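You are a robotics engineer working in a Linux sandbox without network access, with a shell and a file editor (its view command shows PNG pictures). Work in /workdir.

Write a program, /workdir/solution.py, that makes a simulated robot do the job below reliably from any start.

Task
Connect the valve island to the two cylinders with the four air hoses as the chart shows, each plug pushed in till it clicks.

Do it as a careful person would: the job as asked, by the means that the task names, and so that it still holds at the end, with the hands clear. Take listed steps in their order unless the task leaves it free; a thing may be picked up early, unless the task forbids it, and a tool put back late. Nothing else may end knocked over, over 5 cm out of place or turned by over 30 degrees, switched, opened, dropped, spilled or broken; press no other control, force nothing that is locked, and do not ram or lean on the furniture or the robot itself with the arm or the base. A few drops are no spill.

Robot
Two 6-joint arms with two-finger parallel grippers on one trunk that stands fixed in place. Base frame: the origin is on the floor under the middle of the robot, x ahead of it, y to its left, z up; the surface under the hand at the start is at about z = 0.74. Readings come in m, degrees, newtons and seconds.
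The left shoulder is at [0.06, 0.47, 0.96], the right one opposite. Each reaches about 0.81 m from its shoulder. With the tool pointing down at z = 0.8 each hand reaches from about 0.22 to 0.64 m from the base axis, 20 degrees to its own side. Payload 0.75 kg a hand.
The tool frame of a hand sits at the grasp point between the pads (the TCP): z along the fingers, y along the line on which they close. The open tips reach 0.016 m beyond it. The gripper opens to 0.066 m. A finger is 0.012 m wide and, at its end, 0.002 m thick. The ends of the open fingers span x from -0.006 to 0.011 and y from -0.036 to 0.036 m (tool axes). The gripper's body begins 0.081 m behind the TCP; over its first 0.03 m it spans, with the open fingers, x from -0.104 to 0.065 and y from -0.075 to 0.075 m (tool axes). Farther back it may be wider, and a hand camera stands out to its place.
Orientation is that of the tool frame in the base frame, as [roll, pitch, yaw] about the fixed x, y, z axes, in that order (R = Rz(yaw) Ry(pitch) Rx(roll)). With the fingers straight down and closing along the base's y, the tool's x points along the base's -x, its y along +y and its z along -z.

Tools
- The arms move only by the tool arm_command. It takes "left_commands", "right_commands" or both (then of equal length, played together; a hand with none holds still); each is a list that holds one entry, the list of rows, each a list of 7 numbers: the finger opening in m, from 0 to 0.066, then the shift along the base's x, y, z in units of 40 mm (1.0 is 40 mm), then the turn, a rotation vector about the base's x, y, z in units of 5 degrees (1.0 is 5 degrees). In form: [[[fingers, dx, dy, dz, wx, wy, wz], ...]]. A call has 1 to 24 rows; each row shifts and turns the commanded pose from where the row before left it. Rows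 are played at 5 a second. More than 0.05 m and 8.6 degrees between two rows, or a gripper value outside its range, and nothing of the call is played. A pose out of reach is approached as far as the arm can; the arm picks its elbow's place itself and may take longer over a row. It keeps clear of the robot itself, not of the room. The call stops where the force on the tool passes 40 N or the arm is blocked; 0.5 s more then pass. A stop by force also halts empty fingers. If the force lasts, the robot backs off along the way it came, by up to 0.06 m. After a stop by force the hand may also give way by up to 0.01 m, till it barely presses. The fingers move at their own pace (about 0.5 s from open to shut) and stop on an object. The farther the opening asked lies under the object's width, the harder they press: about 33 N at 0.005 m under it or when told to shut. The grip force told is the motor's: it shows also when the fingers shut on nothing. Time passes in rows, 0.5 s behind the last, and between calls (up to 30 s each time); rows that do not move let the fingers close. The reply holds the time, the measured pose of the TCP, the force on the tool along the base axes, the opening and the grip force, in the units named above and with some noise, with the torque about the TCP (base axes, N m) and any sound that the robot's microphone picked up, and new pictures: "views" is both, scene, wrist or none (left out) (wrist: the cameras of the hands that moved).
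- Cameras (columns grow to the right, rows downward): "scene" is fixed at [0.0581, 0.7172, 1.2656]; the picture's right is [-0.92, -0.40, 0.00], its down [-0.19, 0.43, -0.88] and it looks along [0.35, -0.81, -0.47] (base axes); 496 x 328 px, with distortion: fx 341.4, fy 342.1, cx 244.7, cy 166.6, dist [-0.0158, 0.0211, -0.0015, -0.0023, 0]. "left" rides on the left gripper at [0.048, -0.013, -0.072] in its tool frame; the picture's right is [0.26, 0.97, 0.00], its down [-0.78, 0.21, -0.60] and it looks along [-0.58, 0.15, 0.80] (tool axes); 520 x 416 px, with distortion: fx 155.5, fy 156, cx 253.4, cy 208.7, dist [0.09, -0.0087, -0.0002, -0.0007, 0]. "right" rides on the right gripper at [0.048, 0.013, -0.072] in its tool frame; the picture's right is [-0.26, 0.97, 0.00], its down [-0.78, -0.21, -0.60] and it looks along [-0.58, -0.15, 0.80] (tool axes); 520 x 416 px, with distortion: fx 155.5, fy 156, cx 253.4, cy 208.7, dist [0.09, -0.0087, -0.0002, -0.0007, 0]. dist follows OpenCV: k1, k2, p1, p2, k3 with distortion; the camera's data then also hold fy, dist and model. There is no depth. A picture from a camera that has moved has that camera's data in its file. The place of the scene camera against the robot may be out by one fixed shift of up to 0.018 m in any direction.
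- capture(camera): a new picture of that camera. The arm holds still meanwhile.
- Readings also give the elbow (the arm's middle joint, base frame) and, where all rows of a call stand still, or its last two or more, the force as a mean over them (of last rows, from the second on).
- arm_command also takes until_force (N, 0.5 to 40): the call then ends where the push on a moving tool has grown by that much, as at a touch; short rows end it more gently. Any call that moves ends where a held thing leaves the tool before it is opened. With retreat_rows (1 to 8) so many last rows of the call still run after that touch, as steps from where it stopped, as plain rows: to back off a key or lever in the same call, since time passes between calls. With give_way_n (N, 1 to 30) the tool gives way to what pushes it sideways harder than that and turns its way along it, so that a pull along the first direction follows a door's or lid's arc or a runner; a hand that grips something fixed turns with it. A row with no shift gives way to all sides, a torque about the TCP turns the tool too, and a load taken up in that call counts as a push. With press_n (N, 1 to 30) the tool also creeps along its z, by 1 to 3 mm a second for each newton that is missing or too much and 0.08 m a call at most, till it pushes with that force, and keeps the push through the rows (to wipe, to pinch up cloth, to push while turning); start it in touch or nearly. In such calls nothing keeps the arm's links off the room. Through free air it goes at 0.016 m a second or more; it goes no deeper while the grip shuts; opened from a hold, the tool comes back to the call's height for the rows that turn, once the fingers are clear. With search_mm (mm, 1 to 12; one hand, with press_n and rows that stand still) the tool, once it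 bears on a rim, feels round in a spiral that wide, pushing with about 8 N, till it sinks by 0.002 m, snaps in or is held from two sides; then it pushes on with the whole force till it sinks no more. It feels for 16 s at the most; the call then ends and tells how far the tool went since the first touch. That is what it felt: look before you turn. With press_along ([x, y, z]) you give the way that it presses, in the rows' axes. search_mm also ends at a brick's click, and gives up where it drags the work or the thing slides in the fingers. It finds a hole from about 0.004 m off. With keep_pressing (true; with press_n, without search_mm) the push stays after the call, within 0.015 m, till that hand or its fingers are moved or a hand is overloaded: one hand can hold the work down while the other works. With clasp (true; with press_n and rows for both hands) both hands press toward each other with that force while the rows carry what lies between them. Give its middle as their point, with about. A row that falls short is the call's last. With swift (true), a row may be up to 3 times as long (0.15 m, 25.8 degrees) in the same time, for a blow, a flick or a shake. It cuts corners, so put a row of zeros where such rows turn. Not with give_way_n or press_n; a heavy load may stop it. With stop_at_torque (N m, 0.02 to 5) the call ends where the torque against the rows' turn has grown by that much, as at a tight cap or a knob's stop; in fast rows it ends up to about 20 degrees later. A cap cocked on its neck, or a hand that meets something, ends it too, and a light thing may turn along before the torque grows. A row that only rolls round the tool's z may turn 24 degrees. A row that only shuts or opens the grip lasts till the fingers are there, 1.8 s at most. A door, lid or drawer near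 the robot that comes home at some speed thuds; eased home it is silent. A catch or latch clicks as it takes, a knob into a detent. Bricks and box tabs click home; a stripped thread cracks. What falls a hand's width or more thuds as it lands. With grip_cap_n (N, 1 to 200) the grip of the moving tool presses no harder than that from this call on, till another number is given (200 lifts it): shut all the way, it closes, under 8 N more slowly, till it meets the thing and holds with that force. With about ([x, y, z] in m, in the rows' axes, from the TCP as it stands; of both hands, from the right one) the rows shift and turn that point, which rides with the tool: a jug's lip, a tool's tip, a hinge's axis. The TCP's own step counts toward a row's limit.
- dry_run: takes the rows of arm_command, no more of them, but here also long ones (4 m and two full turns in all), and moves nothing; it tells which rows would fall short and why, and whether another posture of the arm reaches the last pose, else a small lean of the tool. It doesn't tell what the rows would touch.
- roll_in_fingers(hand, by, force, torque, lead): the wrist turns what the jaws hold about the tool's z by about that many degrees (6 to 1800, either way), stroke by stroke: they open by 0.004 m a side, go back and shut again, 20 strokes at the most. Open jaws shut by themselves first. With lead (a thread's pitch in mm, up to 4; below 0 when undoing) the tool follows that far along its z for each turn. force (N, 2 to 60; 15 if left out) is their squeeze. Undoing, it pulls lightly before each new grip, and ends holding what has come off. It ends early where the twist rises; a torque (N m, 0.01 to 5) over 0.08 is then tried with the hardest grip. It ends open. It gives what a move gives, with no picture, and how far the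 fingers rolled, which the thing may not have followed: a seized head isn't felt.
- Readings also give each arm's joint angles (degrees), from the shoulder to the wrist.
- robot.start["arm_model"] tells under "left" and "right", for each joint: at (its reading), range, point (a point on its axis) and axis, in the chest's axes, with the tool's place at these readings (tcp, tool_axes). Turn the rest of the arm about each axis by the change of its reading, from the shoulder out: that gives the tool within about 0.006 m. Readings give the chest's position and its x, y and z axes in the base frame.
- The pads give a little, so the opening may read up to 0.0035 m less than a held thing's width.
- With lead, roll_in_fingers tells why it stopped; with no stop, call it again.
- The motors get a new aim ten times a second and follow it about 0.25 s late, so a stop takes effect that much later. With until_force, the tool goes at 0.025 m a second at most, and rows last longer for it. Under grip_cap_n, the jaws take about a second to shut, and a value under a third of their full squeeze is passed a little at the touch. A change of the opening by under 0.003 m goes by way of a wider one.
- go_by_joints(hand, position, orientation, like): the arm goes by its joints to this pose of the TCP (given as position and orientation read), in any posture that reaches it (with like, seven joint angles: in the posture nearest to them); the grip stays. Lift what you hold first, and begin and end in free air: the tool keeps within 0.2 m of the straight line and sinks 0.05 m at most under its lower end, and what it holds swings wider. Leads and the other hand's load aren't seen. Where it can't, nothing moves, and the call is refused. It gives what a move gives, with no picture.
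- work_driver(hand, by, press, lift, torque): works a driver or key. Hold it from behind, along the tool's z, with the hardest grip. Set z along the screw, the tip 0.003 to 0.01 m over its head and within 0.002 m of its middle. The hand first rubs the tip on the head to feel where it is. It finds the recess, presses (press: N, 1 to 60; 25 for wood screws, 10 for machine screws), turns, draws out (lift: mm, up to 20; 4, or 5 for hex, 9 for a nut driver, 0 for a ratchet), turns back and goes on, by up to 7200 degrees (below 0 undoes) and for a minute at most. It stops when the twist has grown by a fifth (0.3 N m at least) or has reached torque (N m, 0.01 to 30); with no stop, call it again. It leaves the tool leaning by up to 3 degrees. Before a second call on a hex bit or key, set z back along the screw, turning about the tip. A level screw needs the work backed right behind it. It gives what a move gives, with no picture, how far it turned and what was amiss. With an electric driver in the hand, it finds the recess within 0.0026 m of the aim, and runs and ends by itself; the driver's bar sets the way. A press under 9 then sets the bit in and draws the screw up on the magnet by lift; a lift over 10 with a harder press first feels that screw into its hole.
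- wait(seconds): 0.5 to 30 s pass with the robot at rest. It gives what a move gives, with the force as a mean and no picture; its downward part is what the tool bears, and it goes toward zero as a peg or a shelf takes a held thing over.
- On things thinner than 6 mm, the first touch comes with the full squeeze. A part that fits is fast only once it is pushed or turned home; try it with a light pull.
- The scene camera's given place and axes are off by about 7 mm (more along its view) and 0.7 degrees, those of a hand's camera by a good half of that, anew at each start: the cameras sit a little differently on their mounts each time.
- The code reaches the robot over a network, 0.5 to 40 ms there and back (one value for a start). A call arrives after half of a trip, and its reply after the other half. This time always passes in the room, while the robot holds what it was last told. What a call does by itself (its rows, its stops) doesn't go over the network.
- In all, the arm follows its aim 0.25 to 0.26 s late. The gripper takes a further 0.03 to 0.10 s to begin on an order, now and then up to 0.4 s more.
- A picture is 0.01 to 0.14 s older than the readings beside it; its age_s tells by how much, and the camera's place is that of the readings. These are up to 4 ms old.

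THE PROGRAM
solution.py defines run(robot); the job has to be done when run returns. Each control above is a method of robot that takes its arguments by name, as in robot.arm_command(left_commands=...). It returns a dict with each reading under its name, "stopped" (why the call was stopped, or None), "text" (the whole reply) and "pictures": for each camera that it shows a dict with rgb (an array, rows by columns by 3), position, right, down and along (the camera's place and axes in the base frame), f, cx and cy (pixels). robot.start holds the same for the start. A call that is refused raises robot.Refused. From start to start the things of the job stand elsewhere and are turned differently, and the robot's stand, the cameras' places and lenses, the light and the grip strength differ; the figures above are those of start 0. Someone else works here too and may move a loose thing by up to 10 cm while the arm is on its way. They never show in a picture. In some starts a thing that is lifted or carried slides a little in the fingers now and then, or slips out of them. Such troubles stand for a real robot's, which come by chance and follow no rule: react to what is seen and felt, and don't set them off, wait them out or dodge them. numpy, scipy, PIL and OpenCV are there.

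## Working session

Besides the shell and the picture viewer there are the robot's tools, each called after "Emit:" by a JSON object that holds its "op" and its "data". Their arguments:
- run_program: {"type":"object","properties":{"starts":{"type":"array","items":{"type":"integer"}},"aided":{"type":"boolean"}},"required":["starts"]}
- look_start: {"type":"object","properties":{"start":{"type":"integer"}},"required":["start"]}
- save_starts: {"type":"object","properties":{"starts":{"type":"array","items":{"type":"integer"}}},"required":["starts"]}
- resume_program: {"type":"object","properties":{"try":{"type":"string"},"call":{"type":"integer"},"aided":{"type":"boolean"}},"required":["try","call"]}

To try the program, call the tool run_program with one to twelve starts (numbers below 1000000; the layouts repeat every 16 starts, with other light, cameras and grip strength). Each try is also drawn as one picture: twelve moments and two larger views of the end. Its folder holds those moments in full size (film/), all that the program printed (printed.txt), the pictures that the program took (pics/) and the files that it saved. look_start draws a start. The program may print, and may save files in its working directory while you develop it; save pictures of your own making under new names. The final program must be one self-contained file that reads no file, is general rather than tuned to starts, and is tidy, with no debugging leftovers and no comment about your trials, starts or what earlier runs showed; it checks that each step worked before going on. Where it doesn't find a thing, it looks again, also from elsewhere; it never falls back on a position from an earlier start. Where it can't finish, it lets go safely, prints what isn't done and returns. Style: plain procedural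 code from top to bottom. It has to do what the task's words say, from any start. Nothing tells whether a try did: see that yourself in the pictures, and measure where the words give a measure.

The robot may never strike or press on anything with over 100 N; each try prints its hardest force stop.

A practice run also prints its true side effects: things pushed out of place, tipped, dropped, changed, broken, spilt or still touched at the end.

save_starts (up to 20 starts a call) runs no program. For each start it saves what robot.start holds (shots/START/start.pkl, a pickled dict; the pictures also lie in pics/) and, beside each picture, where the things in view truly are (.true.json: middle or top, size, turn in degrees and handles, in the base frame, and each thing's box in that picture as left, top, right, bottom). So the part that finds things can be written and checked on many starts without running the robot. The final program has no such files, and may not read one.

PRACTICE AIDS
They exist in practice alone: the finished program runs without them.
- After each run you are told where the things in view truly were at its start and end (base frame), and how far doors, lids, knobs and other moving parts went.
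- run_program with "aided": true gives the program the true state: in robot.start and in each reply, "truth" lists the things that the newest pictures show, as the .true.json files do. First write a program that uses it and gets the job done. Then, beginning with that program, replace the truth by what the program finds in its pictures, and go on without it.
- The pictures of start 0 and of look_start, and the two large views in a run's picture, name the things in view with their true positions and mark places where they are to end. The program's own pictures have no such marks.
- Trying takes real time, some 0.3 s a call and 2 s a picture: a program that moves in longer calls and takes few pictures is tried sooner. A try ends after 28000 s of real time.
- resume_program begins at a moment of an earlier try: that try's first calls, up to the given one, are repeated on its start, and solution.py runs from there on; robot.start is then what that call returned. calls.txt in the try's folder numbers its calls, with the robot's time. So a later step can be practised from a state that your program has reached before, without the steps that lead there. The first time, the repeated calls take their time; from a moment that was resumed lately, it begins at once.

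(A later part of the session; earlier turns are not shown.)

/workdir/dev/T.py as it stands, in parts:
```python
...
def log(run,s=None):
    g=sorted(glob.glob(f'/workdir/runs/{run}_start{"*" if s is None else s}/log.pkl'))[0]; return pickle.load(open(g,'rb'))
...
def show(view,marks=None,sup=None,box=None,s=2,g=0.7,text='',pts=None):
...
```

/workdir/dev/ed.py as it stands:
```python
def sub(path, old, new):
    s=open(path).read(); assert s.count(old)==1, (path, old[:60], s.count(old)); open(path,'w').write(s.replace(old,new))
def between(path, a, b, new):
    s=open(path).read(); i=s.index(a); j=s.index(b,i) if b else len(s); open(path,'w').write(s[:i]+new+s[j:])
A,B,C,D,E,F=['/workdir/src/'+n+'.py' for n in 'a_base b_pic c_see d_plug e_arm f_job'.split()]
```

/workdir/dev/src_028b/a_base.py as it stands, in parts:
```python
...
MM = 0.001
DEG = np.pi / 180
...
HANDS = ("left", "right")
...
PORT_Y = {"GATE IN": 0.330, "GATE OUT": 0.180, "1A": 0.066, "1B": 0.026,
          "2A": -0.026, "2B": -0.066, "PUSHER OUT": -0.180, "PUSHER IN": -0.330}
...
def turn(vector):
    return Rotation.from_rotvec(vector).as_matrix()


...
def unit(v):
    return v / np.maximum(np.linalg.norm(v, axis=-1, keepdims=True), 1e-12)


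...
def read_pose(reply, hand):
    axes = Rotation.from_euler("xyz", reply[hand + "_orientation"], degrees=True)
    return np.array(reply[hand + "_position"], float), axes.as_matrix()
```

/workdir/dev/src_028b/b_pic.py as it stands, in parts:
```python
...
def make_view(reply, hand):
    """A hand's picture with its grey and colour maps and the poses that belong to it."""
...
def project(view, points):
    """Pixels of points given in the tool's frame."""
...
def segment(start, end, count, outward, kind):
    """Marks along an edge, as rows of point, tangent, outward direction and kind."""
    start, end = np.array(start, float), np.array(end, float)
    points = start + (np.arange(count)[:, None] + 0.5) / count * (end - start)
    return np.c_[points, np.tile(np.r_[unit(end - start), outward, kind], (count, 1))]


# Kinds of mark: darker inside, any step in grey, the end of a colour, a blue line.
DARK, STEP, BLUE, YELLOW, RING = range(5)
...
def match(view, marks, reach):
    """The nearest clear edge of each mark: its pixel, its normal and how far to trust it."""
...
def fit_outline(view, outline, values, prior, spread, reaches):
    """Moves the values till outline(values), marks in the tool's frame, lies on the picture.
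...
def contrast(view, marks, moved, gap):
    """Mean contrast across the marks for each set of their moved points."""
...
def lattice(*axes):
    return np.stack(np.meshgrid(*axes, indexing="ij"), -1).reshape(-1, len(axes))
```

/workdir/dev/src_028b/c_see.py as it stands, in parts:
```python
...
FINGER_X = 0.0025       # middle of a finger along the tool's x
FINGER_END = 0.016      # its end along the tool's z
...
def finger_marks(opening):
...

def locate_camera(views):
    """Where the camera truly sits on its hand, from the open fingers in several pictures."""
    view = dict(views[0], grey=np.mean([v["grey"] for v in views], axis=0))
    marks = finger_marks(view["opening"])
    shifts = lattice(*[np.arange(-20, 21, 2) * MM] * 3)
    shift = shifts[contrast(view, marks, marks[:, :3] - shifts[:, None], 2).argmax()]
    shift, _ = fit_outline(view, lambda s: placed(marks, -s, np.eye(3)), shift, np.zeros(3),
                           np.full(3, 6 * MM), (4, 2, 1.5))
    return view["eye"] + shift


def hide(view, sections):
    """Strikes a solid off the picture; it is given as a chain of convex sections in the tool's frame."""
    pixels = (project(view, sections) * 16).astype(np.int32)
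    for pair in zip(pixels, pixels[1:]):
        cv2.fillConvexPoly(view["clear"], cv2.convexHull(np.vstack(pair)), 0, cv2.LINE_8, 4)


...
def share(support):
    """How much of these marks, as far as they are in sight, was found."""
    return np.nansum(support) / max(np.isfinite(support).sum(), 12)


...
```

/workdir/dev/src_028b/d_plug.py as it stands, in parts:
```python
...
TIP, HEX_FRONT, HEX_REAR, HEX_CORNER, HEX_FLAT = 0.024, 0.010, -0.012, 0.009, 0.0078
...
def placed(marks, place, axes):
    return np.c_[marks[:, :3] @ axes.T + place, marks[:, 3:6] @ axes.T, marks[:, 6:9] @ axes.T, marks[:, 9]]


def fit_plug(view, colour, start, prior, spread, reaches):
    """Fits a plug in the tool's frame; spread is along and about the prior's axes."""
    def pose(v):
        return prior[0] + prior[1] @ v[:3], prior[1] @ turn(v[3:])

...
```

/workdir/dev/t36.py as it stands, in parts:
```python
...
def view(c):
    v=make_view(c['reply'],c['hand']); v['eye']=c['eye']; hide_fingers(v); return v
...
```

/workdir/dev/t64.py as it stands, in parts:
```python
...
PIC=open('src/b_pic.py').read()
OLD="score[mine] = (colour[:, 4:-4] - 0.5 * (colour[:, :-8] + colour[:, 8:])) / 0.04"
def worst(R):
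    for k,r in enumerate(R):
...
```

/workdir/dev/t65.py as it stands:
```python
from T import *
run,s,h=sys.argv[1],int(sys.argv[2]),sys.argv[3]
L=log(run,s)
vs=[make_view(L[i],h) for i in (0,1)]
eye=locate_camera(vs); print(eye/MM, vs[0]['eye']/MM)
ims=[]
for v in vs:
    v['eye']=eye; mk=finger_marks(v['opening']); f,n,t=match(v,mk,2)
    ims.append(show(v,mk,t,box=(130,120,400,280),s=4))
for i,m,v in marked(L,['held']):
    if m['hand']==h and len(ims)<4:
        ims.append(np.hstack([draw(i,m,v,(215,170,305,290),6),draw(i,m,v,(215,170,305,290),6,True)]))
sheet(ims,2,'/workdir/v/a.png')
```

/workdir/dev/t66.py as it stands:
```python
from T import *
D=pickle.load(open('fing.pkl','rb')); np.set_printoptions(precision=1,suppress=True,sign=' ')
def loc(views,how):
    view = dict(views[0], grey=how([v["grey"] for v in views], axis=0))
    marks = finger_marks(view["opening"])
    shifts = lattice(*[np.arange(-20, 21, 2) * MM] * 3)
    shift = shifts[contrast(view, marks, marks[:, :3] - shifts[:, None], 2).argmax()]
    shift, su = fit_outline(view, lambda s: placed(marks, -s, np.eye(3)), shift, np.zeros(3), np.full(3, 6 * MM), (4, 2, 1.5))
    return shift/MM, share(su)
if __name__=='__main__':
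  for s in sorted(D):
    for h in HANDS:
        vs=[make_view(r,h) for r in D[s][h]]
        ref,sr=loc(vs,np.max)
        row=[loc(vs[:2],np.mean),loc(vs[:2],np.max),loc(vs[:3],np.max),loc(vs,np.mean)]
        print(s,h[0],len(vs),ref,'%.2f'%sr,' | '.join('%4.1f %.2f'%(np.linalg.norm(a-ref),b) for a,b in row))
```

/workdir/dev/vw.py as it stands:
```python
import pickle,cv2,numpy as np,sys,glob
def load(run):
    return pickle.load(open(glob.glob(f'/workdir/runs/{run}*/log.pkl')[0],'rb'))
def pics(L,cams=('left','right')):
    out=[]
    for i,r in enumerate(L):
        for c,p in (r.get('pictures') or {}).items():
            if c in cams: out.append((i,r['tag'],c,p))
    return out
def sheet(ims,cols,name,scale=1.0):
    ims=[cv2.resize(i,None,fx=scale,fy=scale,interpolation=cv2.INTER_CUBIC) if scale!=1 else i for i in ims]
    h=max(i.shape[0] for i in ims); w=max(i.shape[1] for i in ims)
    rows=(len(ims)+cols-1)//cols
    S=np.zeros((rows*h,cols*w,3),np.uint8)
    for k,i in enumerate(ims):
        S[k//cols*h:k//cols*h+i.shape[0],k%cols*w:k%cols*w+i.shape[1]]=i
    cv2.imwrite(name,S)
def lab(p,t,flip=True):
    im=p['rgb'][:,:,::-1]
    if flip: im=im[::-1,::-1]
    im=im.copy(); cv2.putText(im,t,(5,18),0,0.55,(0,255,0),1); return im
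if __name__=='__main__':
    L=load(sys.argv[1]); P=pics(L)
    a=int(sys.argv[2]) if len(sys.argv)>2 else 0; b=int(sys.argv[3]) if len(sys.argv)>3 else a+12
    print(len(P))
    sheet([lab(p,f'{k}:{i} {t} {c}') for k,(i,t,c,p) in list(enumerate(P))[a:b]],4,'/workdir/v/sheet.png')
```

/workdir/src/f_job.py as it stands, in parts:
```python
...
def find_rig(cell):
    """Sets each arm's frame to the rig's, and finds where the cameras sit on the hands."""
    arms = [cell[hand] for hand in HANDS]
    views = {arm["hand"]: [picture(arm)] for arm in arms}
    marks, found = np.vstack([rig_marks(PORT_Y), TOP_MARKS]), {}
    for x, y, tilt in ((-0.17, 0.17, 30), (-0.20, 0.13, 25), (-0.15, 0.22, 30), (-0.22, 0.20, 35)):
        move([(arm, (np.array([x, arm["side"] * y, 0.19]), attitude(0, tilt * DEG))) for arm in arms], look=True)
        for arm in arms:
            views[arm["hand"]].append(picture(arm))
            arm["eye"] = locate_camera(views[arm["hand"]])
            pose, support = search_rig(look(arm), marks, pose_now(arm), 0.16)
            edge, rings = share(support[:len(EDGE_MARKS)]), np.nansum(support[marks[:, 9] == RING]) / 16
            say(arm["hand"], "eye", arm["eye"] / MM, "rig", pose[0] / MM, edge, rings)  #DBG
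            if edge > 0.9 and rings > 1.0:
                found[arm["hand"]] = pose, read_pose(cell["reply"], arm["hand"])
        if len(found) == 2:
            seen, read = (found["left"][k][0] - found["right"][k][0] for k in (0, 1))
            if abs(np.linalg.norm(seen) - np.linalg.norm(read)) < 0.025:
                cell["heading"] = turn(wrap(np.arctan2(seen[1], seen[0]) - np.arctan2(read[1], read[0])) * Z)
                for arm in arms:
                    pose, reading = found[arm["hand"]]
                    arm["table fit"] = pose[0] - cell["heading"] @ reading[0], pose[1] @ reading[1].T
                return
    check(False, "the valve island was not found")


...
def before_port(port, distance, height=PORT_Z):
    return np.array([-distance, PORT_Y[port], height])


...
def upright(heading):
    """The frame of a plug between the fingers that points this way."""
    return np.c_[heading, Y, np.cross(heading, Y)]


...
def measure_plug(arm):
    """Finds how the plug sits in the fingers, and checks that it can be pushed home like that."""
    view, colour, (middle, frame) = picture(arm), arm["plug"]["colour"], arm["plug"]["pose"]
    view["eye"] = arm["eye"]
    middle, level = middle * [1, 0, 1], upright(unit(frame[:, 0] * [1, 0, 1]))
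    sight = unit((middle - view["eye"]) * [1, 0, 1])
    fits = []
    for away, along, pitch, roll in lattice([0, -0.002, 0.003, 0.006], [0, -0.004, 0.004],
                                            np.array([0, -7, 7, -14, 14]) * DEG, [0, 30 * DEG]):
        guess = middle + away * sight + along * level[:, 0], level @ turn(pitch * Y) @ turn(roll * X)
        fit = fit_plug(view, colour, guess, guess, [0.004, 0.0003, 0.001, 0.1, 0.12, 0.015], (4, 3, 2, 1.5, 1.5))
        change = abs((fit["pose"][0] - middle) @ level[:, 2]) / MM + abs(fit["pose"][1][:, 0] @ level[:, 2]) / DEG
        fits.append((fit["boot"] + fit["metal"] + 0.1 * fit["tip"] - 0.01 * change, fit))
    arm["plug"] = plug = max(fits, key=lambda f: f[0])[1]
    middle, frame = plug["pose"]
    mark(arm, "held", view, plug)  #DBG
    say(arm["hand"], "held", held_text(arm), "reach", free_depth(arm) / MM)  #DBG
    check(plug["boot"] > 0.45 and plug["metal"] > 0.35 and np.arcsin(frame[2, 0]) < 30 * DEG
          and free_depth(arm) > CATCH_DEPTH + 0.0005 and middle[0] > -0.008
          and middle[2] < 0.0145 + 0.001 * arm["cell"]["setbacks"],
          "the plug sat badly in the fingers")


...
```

View /workdir/v/a.png

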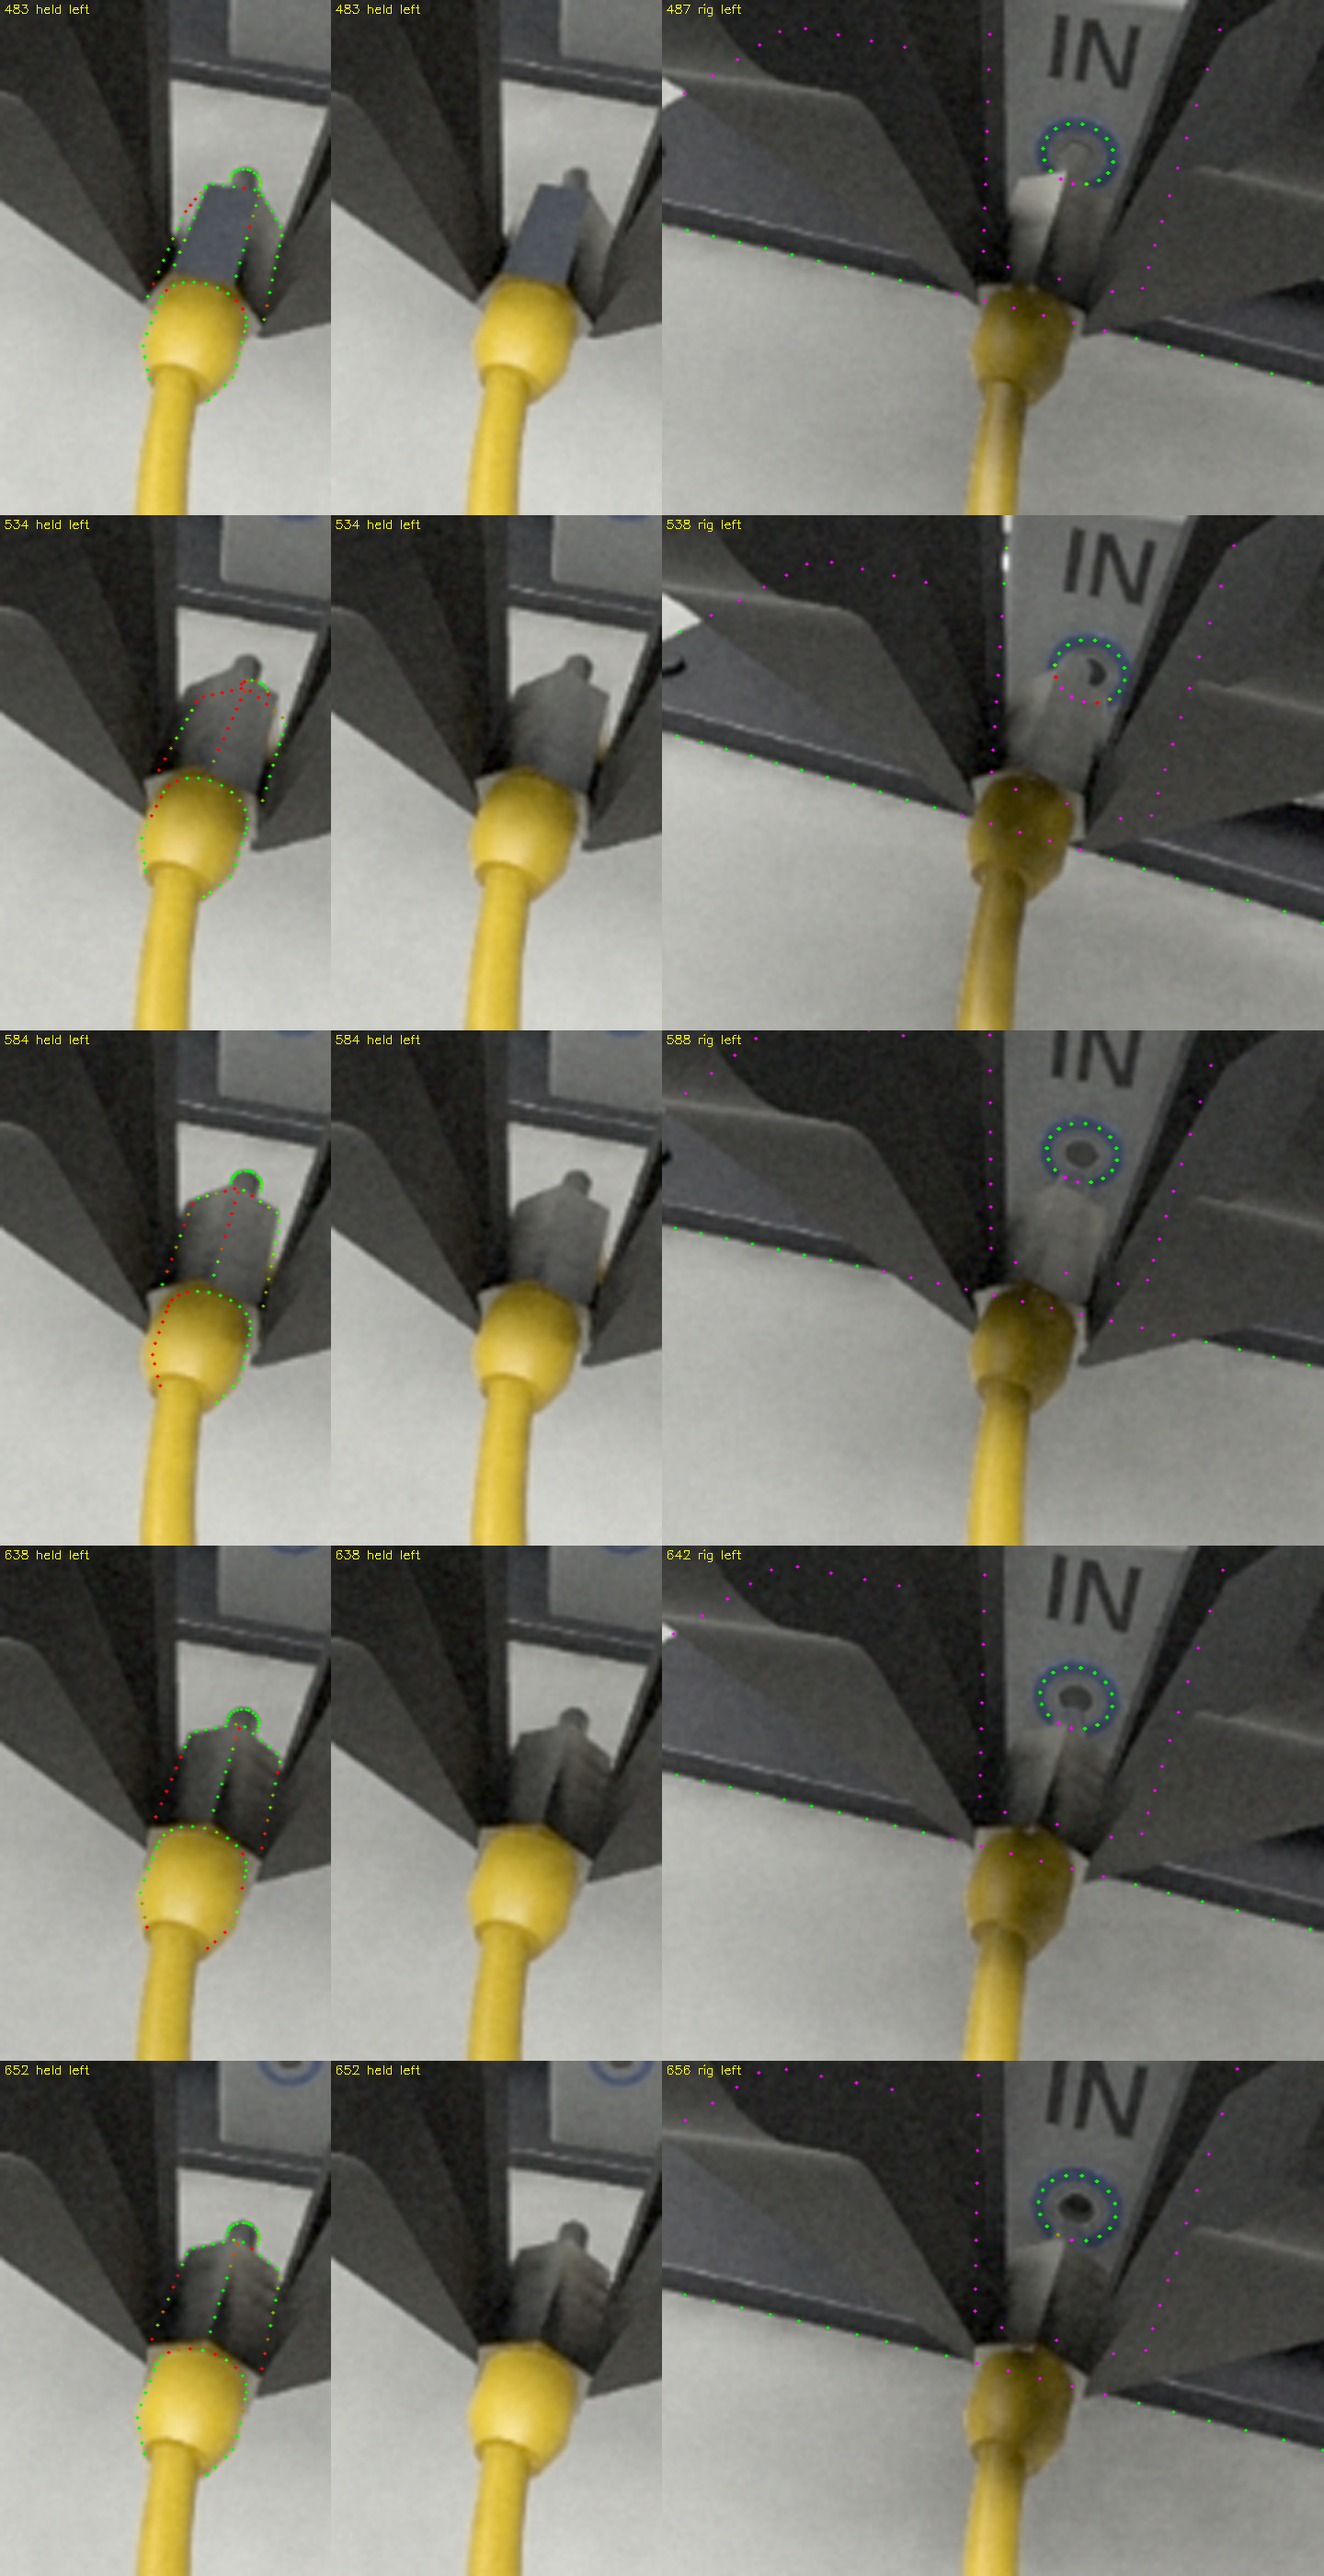

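```bash
cd /workdir; cat > dev/mk_held.py <<'E'
import sys,glob,re; sys.path.insert(0,'dev')
from T import *
C=[]
for f in sorted(glob.glob('runs/02[789]_start*')):
    if f[5:8]!='029' and f[-2:] in('42','46') or f[-2:]=='58': continue
    L=pickle.load(open(f+'/log.pkl','rb')); tr=open(f+'/trace.txt').read()
    seen={int(m[1]):np.array(m[2].split(),float) for m in re.finditer(r'\[(\d+)\] +seen \[(.*?)\] TRUE',tr)}
    gr={int(m[1]):np.array(m[2].split(),float) for m in re.finditer(r'\[(\d+)\] +grasped \[(.*?)\]',tr)}
    dips={int(m[1]):float(m[2]) for m in re.finditer(r'\[(\d+)\] +down .* dip (\S+)',tr)}
    yaws={int(m[1]):float(m[2]) for m in re.finditer(r'\[(\d+)\] \w+ take \w+ \[.*?\] (\S+)',tr)}
    prior=None; cur=None; dip=0
    for i,r in enumerate(L):
        if i in dips: dip=dips[i]
        if i in yaws: yaw=yaws[i]
        for m in r['marks']:
            if m['tag']=='ends': axes=m['now'][1]
        if i in gr: prior=(gr[i]*MM,upright(unit(axes.T@turn(yaw*DEG*Z)@turn(dip*DEG*Y)@X*[1,0,1])))
        for m in r['marks']:
            h=m['hand']
            if m['tag']=='held':
                rr={k:v for k,v in r.items() if k.startswith(h)}; rr['pictures']={h:r['pictures'][h]}
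                cur=dict(tag=f[6:8]+'/'+f[14:]+' %d'%i,r=rr,hand=h,eye=m['eye'],colour=m['colour'],prior=prior,was=m['pose'],true=None); prior=m['pose']; C.append(cur)
            if m['tag']=='rig' and i in seen:
                p=read_pose(r,h)[0]; ts=[t for t in r['truth'] if t['name']=='hose plug']
                t=min(ts,key=lambda t:np.linalg.norm(t['centre']-p)); e=(t['tilt']-90)*DEG; c=np.array(t['centre'])
                if np.linalg.norm(c-p)>0.04 or abs(r[h+'_grip_width']-cur['r'][h+'_grip_width'])>0.0006: continue
                face=0.465 if c[0]<0.46 else 0.515; y=c[1]-PORT_Y[m['port']]
                cur['true']=np.array([c[0]-face,y-round(y/0.05)*0.05,c[2]-0.788])+0.024*np.array([np.cos(e),0,np.sin(e)]); cur['pitch']=e; cur['fit']=m['fit']; cur['port']=m['port']
    del L
pickle.dump(C,open('dev/held.pkl','wb')); print(len(C),sum(c['true'] is not None for c in C))
E
python dev/mk_held.py; cat > dev/t68.py <<'E'
import sys; sys.path.insert(0,'dev')
import T
from T import *
from multiprocessing import Pool
C=pickle.load(open('dev/held.pkl','rb'))
def work(k):
    c=C[k]; view=make_view(c['r'],c['hand']); view['eye']=c['eye']; middle,frame=c['prior']
    middle, level = middle * [1, 0, 1], upright(unit(frame[:, 0] * [1, 0, 1]))
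    sight = unit((middle - view["eye"]) * [1, 0, 1]); out=[]
    for away, along, pitch, roll in lattice([0, -0.002, 0.003, 0.006,-0.005], [0, -0.004, 0.004], np.array([0, -7, 7, -14, 14]) * DEG, [0, 30 * DEG]):
        guess = middle + away * sight + along * level[:, 0], level @ turn(pitch * Y) @ turn(roll * X)
        fit = fit_plug(view, c['colour'], guess, guess, [0.004, 0.0003, 0.001, 0.1, 0.12, 0.015], (4, 3, 2, 1.5, 1.5))
        change = abs((fit["pose"][0] - middle) @ level[:, 2]) / MM + abs(fit["pose"][1][:, 0] @ level[:, 2]) / DEG
        out.append(dict(start=(away,along,pitch,roll),pose=fit['pose'],boot=fit['boot'],metal=fit['metal'],tip=fit['tip'],change=change))
    return out
if __name__=='__main__':
    with Pool(2) as p: R=p.map(work,range(len(C)),4)
    pickle.dump(R,open('dev/held_fits.pkl','wb'))
E
time python dev/t68.py
```

```text
214 187
real	2m9.439s
user	4m13.384s
sys	0m0.795s
```

```bash
cd /workdir; cat > dev/t69.py <<'E'
from t68 import *
R=pickle.load(open('dev/held_fits.pkl','rb')); np.set_printoptions(precision=1)
def err(c,pose):
    pl,ax=c['fit']; tip=pl+ax@(pose[0]+TIP*pose[1][:,0])-before_port(c['port'],0); return (c['true']-tip)/MM
def ev(name,pick,show=False):
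    E=[]
    for c,r in zip(C,R):
        if c['true'] is None: continue
        f=pick(c,r); e=err(c,f['pose']); E.append(e)
        if show and np.abs(e-[0.7,0,0.6]).max()>2.2: print('   ',c['tag'],c['port'],e,'was',err(c,c['was']),'boot %.2f metal %.2f tip %.2f ch %.1f'%(f['boot'],f['metal'],f['tip'],f['change']),f['pose'][0]/MM,np.array(f['start'])*[1e3,1e3,57.3,57.3])
    E=np.array(E); d=E-np.median(E,0); print(name,len(E),'med',np.median(E,0),'rms*10',np.sqrt((np.clip(d,-4,4)**2).mean(0))*10,'n>1.5',(np.hypot(d[:,1],d[:,2])>1.5).sum(),'n>2.2',(np.hypot(d[:,1],d[:,2])>2.2).sum())
sc=lambda f,w=0.01,t=0.1: f['boot']+f['metal']+t*f['tip']-w*f['change']
if __name__=='__main__':
    ev('logged',lambda c,r:{'pose':c['was']})
    ev('old',lambda c,r:max([f for f in r if f['start'][0]>-0.004],key=sc))
    ev('wide',lambda c,r:max(r,key=sc),True)
    for w in (0,0.003,0.02): ev('w %g'%w,lambda c,r:max(r,key=lambda f:sc(f,w)))
    for t in (0,0.2,0.3): ev('t %g'%t,lambda c,r:max(r,key=lambda f:sc(f,0.01,t)))
E
cd dev; sed -i 's#dev/held#/workdir/dev/held#' t68.py t69.py; python t69.py
```

```text
logged 187 med [ 0.6 -0.1  0.7] rms*10 [10.2  4.1  8. ] n>1.5 12 n>2.2 4
old 187 med [ 0.7 -0.   0.7] rms*10 [9.8 4.7 8.2] n>1.5 14 n>2.2 4
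    27/39 247 1A [ 4.1 -0.  15.8] was [ 4.  -0.  15.8] boot 0.46 metal 0.57 tip 1.19 ch 5.0 [-0.7 -0.1 10.7] [ 0.  0. -7. 30.]
    27/41 543 GATE IN [ 3.6  0.1 -0.8] was [ 3.5  0.  -0.7] boot 0.85 metal 0.67 tip 1.58 ch 0.9 [-2.9  0.1 11.1] [ 0. -4.  0. 30.]
    28/41 282 1A [ 4.9  0.6 -0.8] was [ 4.6  0.5 -0.6] boot 0.84 metal 0.62 tip 1.50 ch 3.8 [-1.   0.  10.4] [ 0. -4.  0.  0.]
    28/61 268 1A [-1.7 -0.   1.9] was [-1.6 -0.   1.8] boot 0.90 metal 0.73 tip 1.66 ch 1.4 [-1.1  0.2 10.8] [ 0.  0. -7.  0.]
    28/61 281 1A [-1.8 -0.3  1.9] was [-1.8 -0.3  1.9] boot 0.86 metal 0.86 tip 1.39 ch 2.3 [-1.1  0.  10.1] [0. 4. 7. 0.]
    29/72 534 GATE IN [0.5 1.2 5.9] was [-1.2  0.9  6.8] boot 0.80 metal 0.39 tip 0.60 ch 3.9 [-2.  -0.1  7.4] [-5.  0.  7. 30.]
wide 187 med [ 0.7 -0.1  0.7] rms*10 [9.2 4.3 7.3] n>1.5 10 n>2.2 3
w 0 187 med [ 0.7 -0.1  0.7] rms*10 [9.3 4.4 7.8] n>1.5 11 n>2.2 4
w 0.003 187 med [ 0.7 -0.1  0.7] rms*10 [9.1 4.4 7.7] n>1.5 9 n>2.2 4
w 0.02 187 med [ 0.8 -0.   0.7] rms*10 [9.1 4.3 7.4] n>1.5 10 n>2.2 3
t 0 187 med [ 0.7 -0.1  0.7] rms*10 [9.  4.3 7.4] n>1.5 9 n>2.2 2
t 0.2 187 med [ 0.7 -0.1  0.7] rms*10 [9.3 4.3 7.4] n>1.5 11 n>2.2 3
t 0.3 187 med [ 0.7 -0.1  0.7] rms*10 [9.6 4.2 6.9] n>1.5 10 n>2.2 2
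```

```bash
cd /workdir; python - <<'E'
exec(open('/workdir/dev/ed.py').read())
sub(B,'''            score[mine] = (colour[:, 4:-4] - 0.5 * (colour[:, :-8] + colour[:, 8:])) / 0.04
''','''            darker = np.maximum(np.minimum(grey[:, :-8], grey[:, 8:]) - grey[:, 4:-4], 0) / scale
            score[mine] = (colour[:, 4:-4] - 0.5 * (colour[:, :-8] + colour[:, 8:])) / 0.05 * (1 + darker)
''')
sub(B,'the end of a colour, a blue line.','the end of a colour, a dark blue line.')
between(C,'def locate_camera','def hide(','''def locate_camera(views):
    """Where the camera truly sits on its hand, from the open fingers in several pictures, and how sure that is."""
    view = dict(views[0], grey=np.max([v["grey"] for v in views], axis=0))
    marks = finger_marks(view["opening"])
    shifts = lattice(*[np.arange(-16, 17, 2) * MM] * 3)
    likely = shifts[np.argsort(-contrast(view, marks, marks[:, :3] - shifts[:, None], 2))[:30]]
    fits = [fit_outline(view, lambda s: placed(marks, -s, np.eye(3)), shift, np.zeros(3), np.full(3, 6 * MM),
                        (4, 2, 1.5, 1.5, 1.5)) for shift in likely]
    shift, support = max(fits, key=lambda f: share(f[1]))
    return view["eye"] + shift, share(support)


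''')
sub(F,'arm["eye"] = locate_camera(views[arm["hand"]])','arm["eye"], fingers = locate_camera(views[arm["hand"]])')
sub(F,'if edge > 0.9 and rings > 1.0:','if fingers > 0.6 and edge > 0.9 and rings > 1.0:')
sub(F,'"eye", arm["eye"] / MM,','"eye", arm["eye"] / MM, fingers,')
sub(F,'lattice([0, -0.002, 0.003, 0.006], [0, -0.004, 0.004],','lattice([0, -0.002, -0.005, 0.003, 0.006], [0, -0.004, 0.004],')
E
cd dev; cat > t70.py <<'E'
from t66 import *
E=[]
for s in sorted(D):
    for h in HANDS:
        vs=[make_view(r,h) for r in D[s][h]]
        ref,sr=locate_camera(vs); e,sh=locate_camera(vs[:2]); old,_=loc(vs[:2],np.mean)
        E.append((np.linalg.norm(e-ref)/MM,sh,np.linalg.norm(e-vs[0]['eye']-old*MM)/MM))
        if E[-1][0]>0.7 or sh<0.78: print(s,h,(e-vs[0]['eye'])/MM,(ref-vs[0]['eye'])/MM,old,'%.2f %.2f'%(sh,sr))
print(np.percentile(E,[50,90,100],axis=0)*10)
E
python t70.py; python t65.py 029 77 left 2>&1 | tail -3
```

```text
2 left [-1.5  2.4 -0.1] [-1.5  2.4 -0.2] [-1.4  2.4 -0.1] 0.77 0.78
8 right [ 1.3 -3.8 -1.6] [ 1.1 -4.  -0.9] [ 1.3 -3.8 -1.7] 0.83 0.84
9 left [-6.4 -0.4  1.3] [-6.6 -0.2  1.6] [-6.4 -0.3  1.3] 0.77 0.78
27 left [ 2.6 -0.9 -0.7] [ 2.6 -0.9 -0.7] [ 2.7 -1.  -0.9] 0.78 0.79
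27 right [-1.2 -2.5  1.6] [-1.3 -2.5  1.6] [-1.2 -2.5  1.6] 0.78 0.78
32 left [ 3.6 -4.8 -5.6] [ 3.7 -4.8 -5.5] [ 3.7 -4.8 -5.7] 0.74 0.85
56 right [ 0.1 -1.9  3.9] [ 0.3 -1.8  3.5] [ 0.2 -1.8  3.7] 0.77 0.79
58 left [-3.2 -2.8 -3. ] [-2.8 -3.2 -4.1] [-5.  -0.1  5.1] 0.85 0.89
60 left [-3.7 -3.  -1.8] [-3.7 -3.  -1.8] [-3.6 -3.1 -2.1] 0.77 0.77
77 left [-1.6  4.3  2.2] [-0.3  3.1 -0.7] [-0.4  3.2 -0.3] 0.69 0.69
[[  1.    8.6   1.1]
 [  3.8   9.    4.8]
 [ 33.9   9.3  86.4]]
    eye=locate_camera(vs); print(eye/MM, vs[0]['eye']/MM)
                                 ~~~^~~
TypeError: unsupported operand type(s) for /: 'tuple' and 'float'
```

Emit:
{"op": "save_starts", "data": {"starts": [100,101,102,103,104,105,106,107,108,109,110,111,112,113,114,115,116,117,118,119]}}

```text
shots/100: start.pkl, pics/000_scene.true.json, pics/000_right.true.json, pics/000_left.true.json
shots/101: start.pkl, pics/000_scene.true.json, pics/000_right.true.json, pics/000_left.true.json
shots/102: start.pkl, pics/000_scene.true.json, pics/000_right.true.json, pics/000_left.true.json
shots/103: start.pkl, pics/000_scene.true.json, pics/000_right.true.json, pics/000_left.true.json
shots/104: start.pkl, pics/000_scene.true.json, pics/000_right.true.json, pics/000_left.true.json
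shots/105: start.pkl, pics/000_scene.true.json, pics/000_right.true.json, pics/000_left.true.json
shots/106: start.pkl, pics/000_scene.true.json, pics/000_right.true.json, pics/000_left.true.json
shots/107: start.pkl, pics/000_scene.true.json, pics/000_right.true.json, pics/000_left.true.json
shots/108: start.pkl, pics/000_scene.true.json, pics/000_right.true.json, pics/000_left.true.json
shots/109: start.pkl, pics/000_scene.true.json, pics/000_right.true.json, pics/000_left.true.json
shots/110: start.pkl, pics/000_scene.true.json, pics/000_right.true.json, pics/000_left.true.json
shots/111: start.pkl, pics/000_scene.true.json, pics/000_right.true.json, pics/000_left.true.json
shots/112: start.pkl, pics/000_scene.true.json, pics/000_right.true.json, pics/000_left.true.json
shots/113: start.pkl, pics/000_scene.true.json, pics/000_right.true.json, pics/000_left.true.json
shots/114: start.pkl, pics/000_scene.true.json, pics/000_right.true.json, pics/000_left.true.json
shots/115: start.pkl, pics/000_scene.true.json, pics/000_right.true.json, pics/000_left.true.json
shots/116: start.pkl, pics/000_scene.true.json, pics/000_right.true.json, pics/000_left.true.json
shots/117: start.pkl, pics/000_scene.true.json, pics/000_right.true.json, pics/000_left.true.json
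shots/118: start.pkl, pics/000_scene.true.json, pics/000_right.true.json, pics/000_left.true.json
shots/119: start.pkl, pics/000_scene.true.json, pics/000_right.true.json, pics/000_left.true.json
```

```bash
cd /workdir/dev; cat > t71.py <<'E'
from t66 import *
ims=[]
for s,h in ((77,'left'),(9,'left'),(32,'left'),(62,'left')):
    vs=[make_view(r,h) for r in D[s][h]]
    eye,sh=locate_camera(vs); v=vs[2]; v['eye']=eye; mk=finger_marks(v['opening']); g=dict(v,grey=np.max([x['grey'] for x in vs],axis=0)); f,n,t=match(g,mk,2.5)
    res=((f-project(v,mk[:,:3]))*n).sum(1); print(s,res.round(1),v['opening'])
    ims.append(show(v,mk,t*np.exp(-0.5*(res/0.8)**2),box=(130,130,400,280),s=4,text=str(s)))
sheet(ims,2,'/workdir/v/a.png')
E
python t71.py
```

```text
77 [ 0.   0.  -0.  -0.  -0.  -0.1 -0.1 -0.3 -0.2 -0.3 -0.4 -0.1 -0.1 -0.1  0.1 -0.   0.1 -0.1 -0.1  0.4  0.2 -0.1  0.   0.1  0.   0.  -0.  -0.2 -0.1 -0.2 -0.2 -0.2 -0.3 -0.3 -0.4 -0.4  2.1  2.1  2.1
  2.1  2.   2.1  1.1  1.   0.8  0.8  0.7  0.5  0.4  0.4  0.1  0.  -0.1 -0.6 -0.8 -0.9 -1.1  1.1  1.3  1.4  1.2  1.1  1.2  1.3  1.4  1.4  1.2  1.2  1.4  1.4  1.5  1.4] 0.0661
9 [ 0.1  0.1  0.1 -0.  -0.  -0.1 -0.2 -0.1 -0.   0.1  0.1  0.2  0.1  0.2  0.4  0.4  0.4  0.3  0.5  0.5  0.7 -0.6 -0.6 -0.4 -0.5 -0.4 -0.4 -0.4 -0.5 -0.4 -0.8 -0.4 -0.3 -0.5 -0.6 -0.6  1.9  1.7  1.6
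  1.7  2.1  2.1  1.   1.1  1.   0.9  0.9  0.6  0.5  0.5  0.3  0.1  0.  -0.3 -0.5 -0.6 -0.7  0.2  0.2  0.1  0.2  0.4  0.4  0.6  0.6  0.6  0.6  0.4  0.3  0.3  0.5  0.5] 0.066
32 [-0.1 -0.1 -0.  -0.1 -0.1 -0.3 -0.3 -0.1 -0.3 -0.3 -0.2 -0.2 -0.  -0.1 -0.  -0.3 -0.2 -0.3  0.   0.2  0.1  0.   0.   0.2  0.1  0.3  0.3  0.3  0.3  0.3  0.4  0.3  0.4  0.4  0.4  0.4  0.2  0.3  0.3
  0.3  0.2  0.1  0.3  0.   0.  -0.2 -0.4 -0.5 -0.7 -0.7 -0.9 -1.2 -1.5 -1.7 -1.9 -2.1 -2.2 -0.3 -0.2 -0.4 -0.4 -0.3 -0.2 -0.4 -0.2 -0.4 -0.4 -0.2 -0.3 -0.2 -0.5 -0.4] 0.066
62 [-0.3 -0.2 -0.2 -0.2 -0.2 -0.2  0.   0.1 -0.1  0.  -0.   0.1  0.1  0.3  0.2  0.1  0.1  0.1  0.1  0.2  0.2 -0.3 -0.3 -0.3 -0.2 -0.3 -0.4 -0.1 -0.3 -0.4 -0.2 -0.4 -0.3 -0.2 -0.4 -0.3  0.9  0.9  0.7
  0.7  0.7  0.7  0.7  0.6  0.5  0.4  0.2 -0.   0.  -0.2 -0.4 -0.5 -0.6 -0.7 -1.  -1.  -1.2 -0.1 -0.1 -0.2 -0.3 -0.3 -0.1  0.  -0.1 -0.2 -0.2 -0.4 -0.3 -0.1 -0.2 -0.2] 0.0661
```

View /workdir/v/a.png

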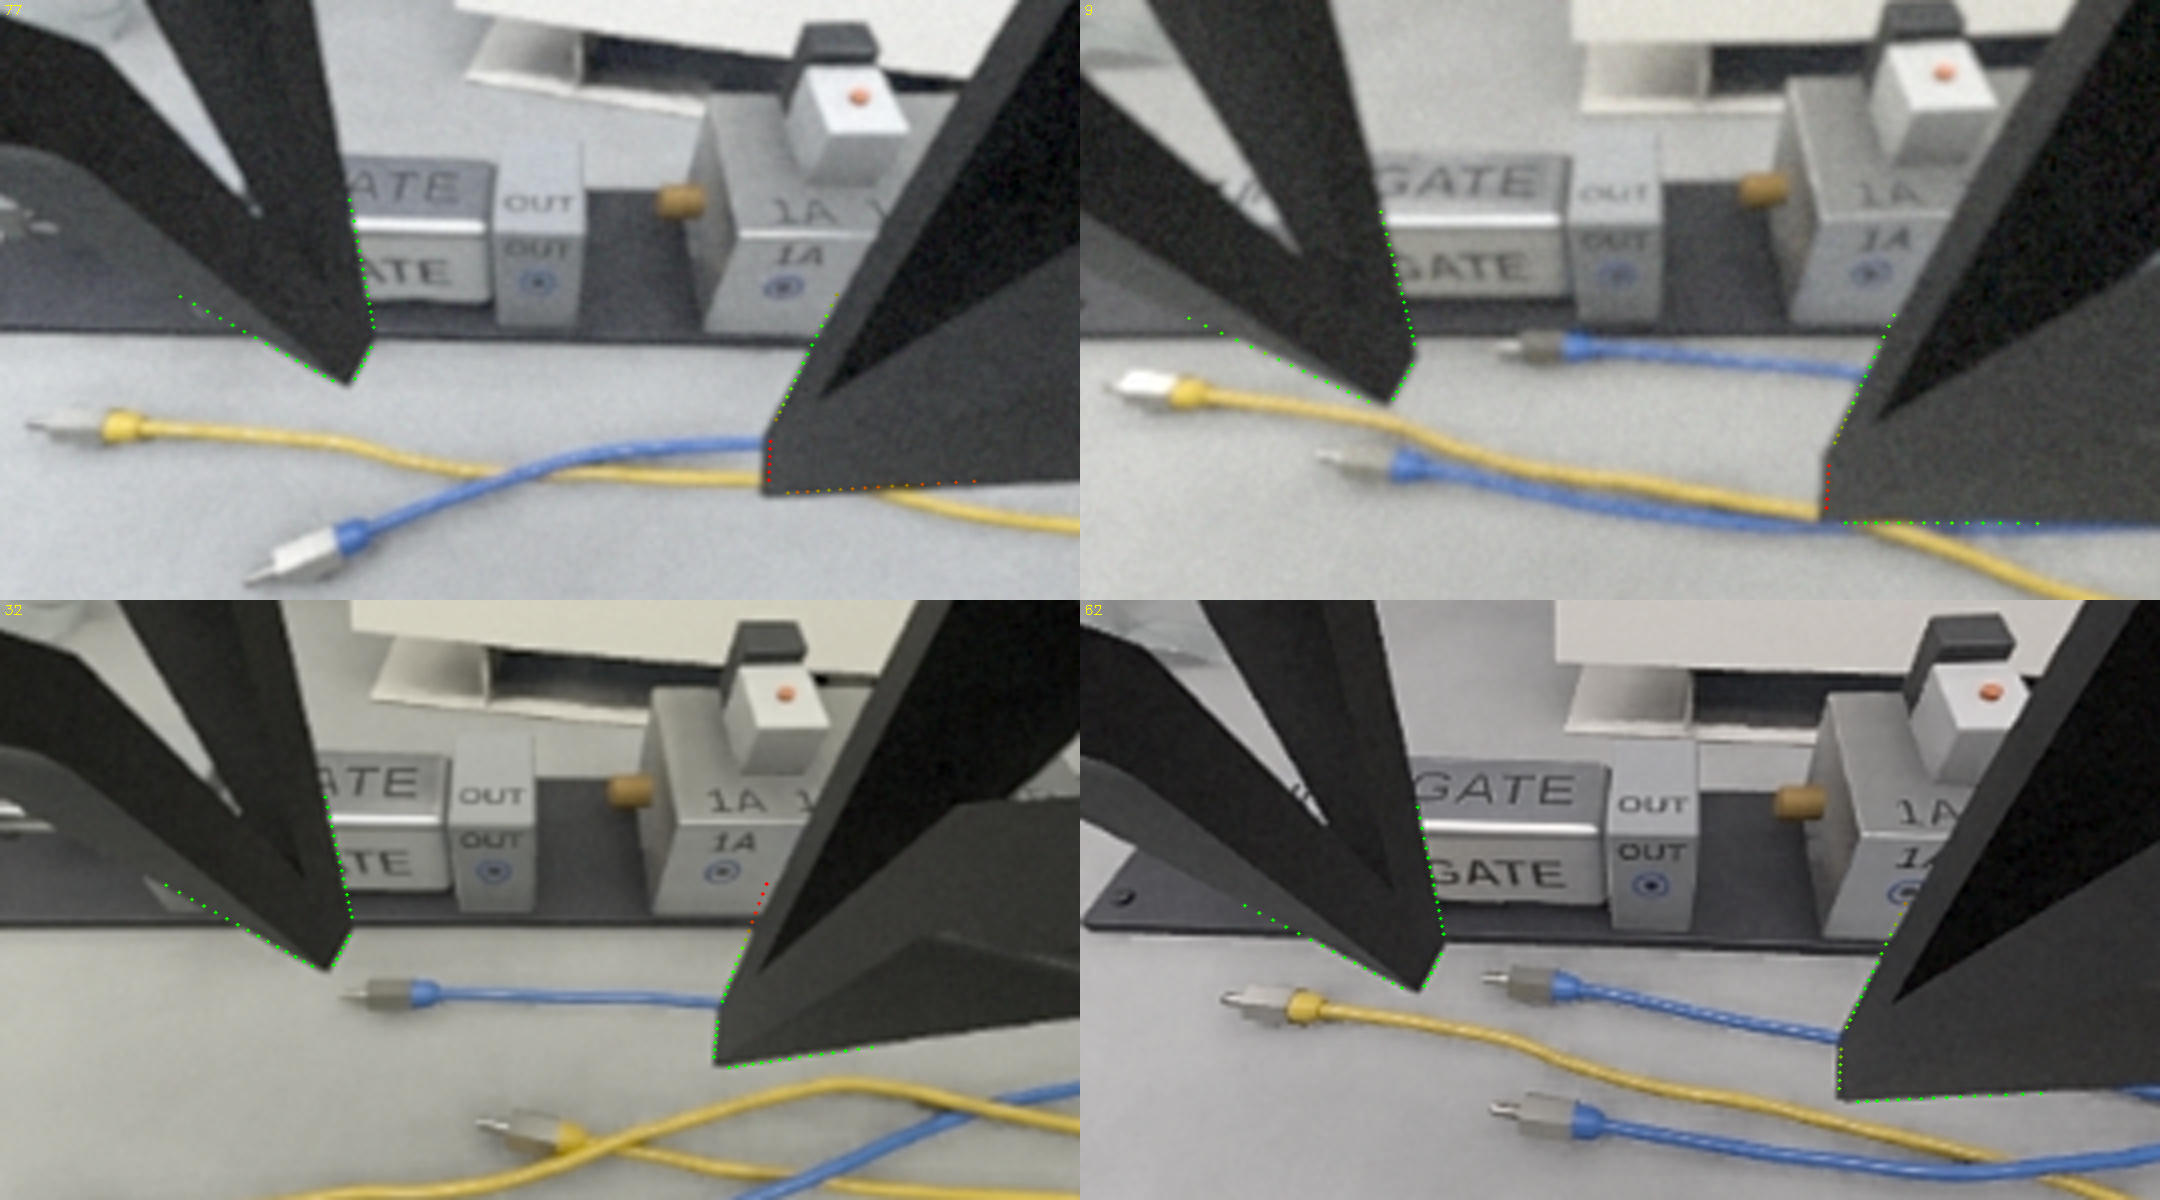

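```bash
cd /workdir/dev; cat > t72.py <<'E'
from t66 import *
from scipy.optimize import least_squares
np.set_printoptions(precision=3)
def fm(opening,p):
    marks,run=[],0.028
    for side in (1,-1):
        front=np.array([FINGER_X-p[0]*MM,side*(opening/2+p[1]*MM),FINGER_END]); rear=front+2*p[0]*MM*X; outer=rear+side*p[2]*MM*Y
        marks+=[segment(front,rear,8,Z,DARK)[1:-1],segment(front,front+run*np.array([-p[3],side*p[4],-1]),16,-X,DARK)[1:],
                segment(outer,outer+run*np.array([p[5],side*p[6],-1]),16,X+0.3*side*Y,DARK)[1:]]
    return np.vstack(marks)
piv=np.array([FINGER_X,0,0.011])
def outl(marks,s): return placed(marks,piv-turn(s[3:])@piv-s[:3],turn(s[3:]))
V=[]
for s in sorted(D):
    for h in HANDS:
        vs=[make_view(r,h) for r in D[s][h]]; e,_=locate_camera(vs)
        v={k:vs[0][k] for k in('lens','eye','axes','clear','opening')}; v['grey']=np.max([x['grey'] for x in vs],axis=0); v['s']=np.r_[e-v['eye'],0,0,0]; v['s0']=v['s'].copy(); v['tag']=(s,h); V.append(v)
del D
p=np.array([5,0,0.8,0.204,0,0.204,0.424]); sp=np.r_[[6*MM]*3,[0.5*DEG]*3]; p0=p.copy(); pp=np.array([.3,.3,.5,.05,.1,.05,.1])
for it in range(6):
    A=[];b=[];sh=[]
    for v in V:
        mk=fm(v['opening'],p); v['s'],su=fit_outline(v,lambda s:outl(mk,s),v['s'],np.zeros(6),sp,(3,2,1.5)); sh.append(share(su))
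        f,n,t=match(v,outl(mk,v['s']),2.5)
        res=lambda s,q:((project(v,outl(fm(v['opening'],q),s)[:,:3])-f)*n).sum(1)
        r=res(v['s'],p); w=t/(1+(r/1.0)**2)/0.5
        Js=np.array([(res(v['s']+1e-3*d,p)-r)/1e-3 for d in np.diag(sp)]).T; Jp=np.array([(res(v['s'],p+1e-3*d)-r)/1e-3 for d in np.diag(pp)]).T
        Js=np.vstack([Js*w[:,None],np.eye(6)]); Jp=np.vstack([Jp*w[:,None],np.zeros((6,7))]); rr=np.r_[r*w,v['s']/sp]
        P=np.eye(len(rr))-Js@np.linalg.pinv(Js); A.append(P@Jp); b.append(P@rr)
    A=np.vstack(A+[np.eye(7)*3]); b=np.r_[np.concatenate(b),3*(p-p0)/pp]
    S=np.array([v['s'] for v in V]); print(it,p,'share',np.percentile(sh,[0,10,50]),'mean',S.mean(0)*np.r_[[1e3]*3,[57.3]*3],'sd',S.std(0)*np.r_[[1e3]*3,[57.3]*3])
    p=p-np.linalg.lstsq(A,b,rcond=None)[0]*pp
d=np.array([v['s']-v['s0'] for v in V])[:,:3]/MM; print('change mean',d.mean(0),'sd',d.std(0)); print('y by hand',d[::2,1].mean(),d[1::2,1].mean())
for v in V:
    if v['tag'] in((77,'left'),(9,'left'),(72,'left'),(58,'left')): print(v['tag'],v['s0'][:3]/MM,v['s']*np.r_[[1e3]*3,[57.3]*3])
E
python t72.py
```

```text
0 [ 5.     0.     0.8    0.204  0.     0.204  0.424] share [ 0.837  0.866  0.893] mean [-0.61  -0.094 -1.216  0.009  0.006 -0.004] sd [ 3.212  2.65   3.806  0.177  0.122  0.168]
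1 [ 5.009 -0.083  0.977  0.297  0.063  0.211  0.405] share [ 0.96   0.974  0.983] mean [-0.587 -0.094 -1.157  0.02  -0.003  0.001] sd [ 3.229  2.645  3.895  0.238  0.129  0.188]
2 [ 5.022 -0.088  0.994  0.32   0.079  0.211  0.404] share [ 0.964  0.981  0.99 ] mean [-0.548 -0.094 -1.236  0.023  0.013  0.001] sd [ 3.238  2.657  3.907  0.168  0.132  0.202]
3 [ 5.025 -0.088  1.001  0.32   0.08   0.211  0.404] share [ 0.964  0.981  0.99 ] mean [-0.543 -0.094 -1.238  0.023  0.017  0.001] sd [ 3.24   2.658  3.907  0.164  0.132  0.204]
4 [ 5.025 -0.088  1.     0.32   0.08   0.211  0.404] share [ 0.964  0.981  0.99 ] mean [-0.543 -0.094 -1.238  0.023  0.016  0.001] sd [ 3.239  2.658  3.907  0.164  0.132  0.203]
5 [ 5.025 -0.088  1.001  0.32   0.08   0.211  0.404] share [ 0.964  0.981  0.99 ] mean [-0.543 -0.094 -1.238  0.023  0.017  0.001] sd [ 3.24   2.658  3.907  0.164  0.132  0.204]
change mean [ 0.171  0.012 -0.346] sd [ 0.187  0.396  0.606]
y by hand -0.25273044769976066 0.2776315899336473
(9, 'left') [-6.616 -0.22   1.576] [-6.285 -1.009  0.573 -0.123  0.094  0.452]
(58, 'left') [-2.785 -3.196 -4.125] [-2.79  -3.358 -4.011  0.042  0.11   0.109]
(72, 'left') [-1.873  5.567  3.352] [-1.496  5.039  2.354 -0.202  0.096  0.317]
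(77, 'left') [-0.268  3.063 -0.702] [-0.1    2.416 -2.114 -0.367  0.2    0.603]
```

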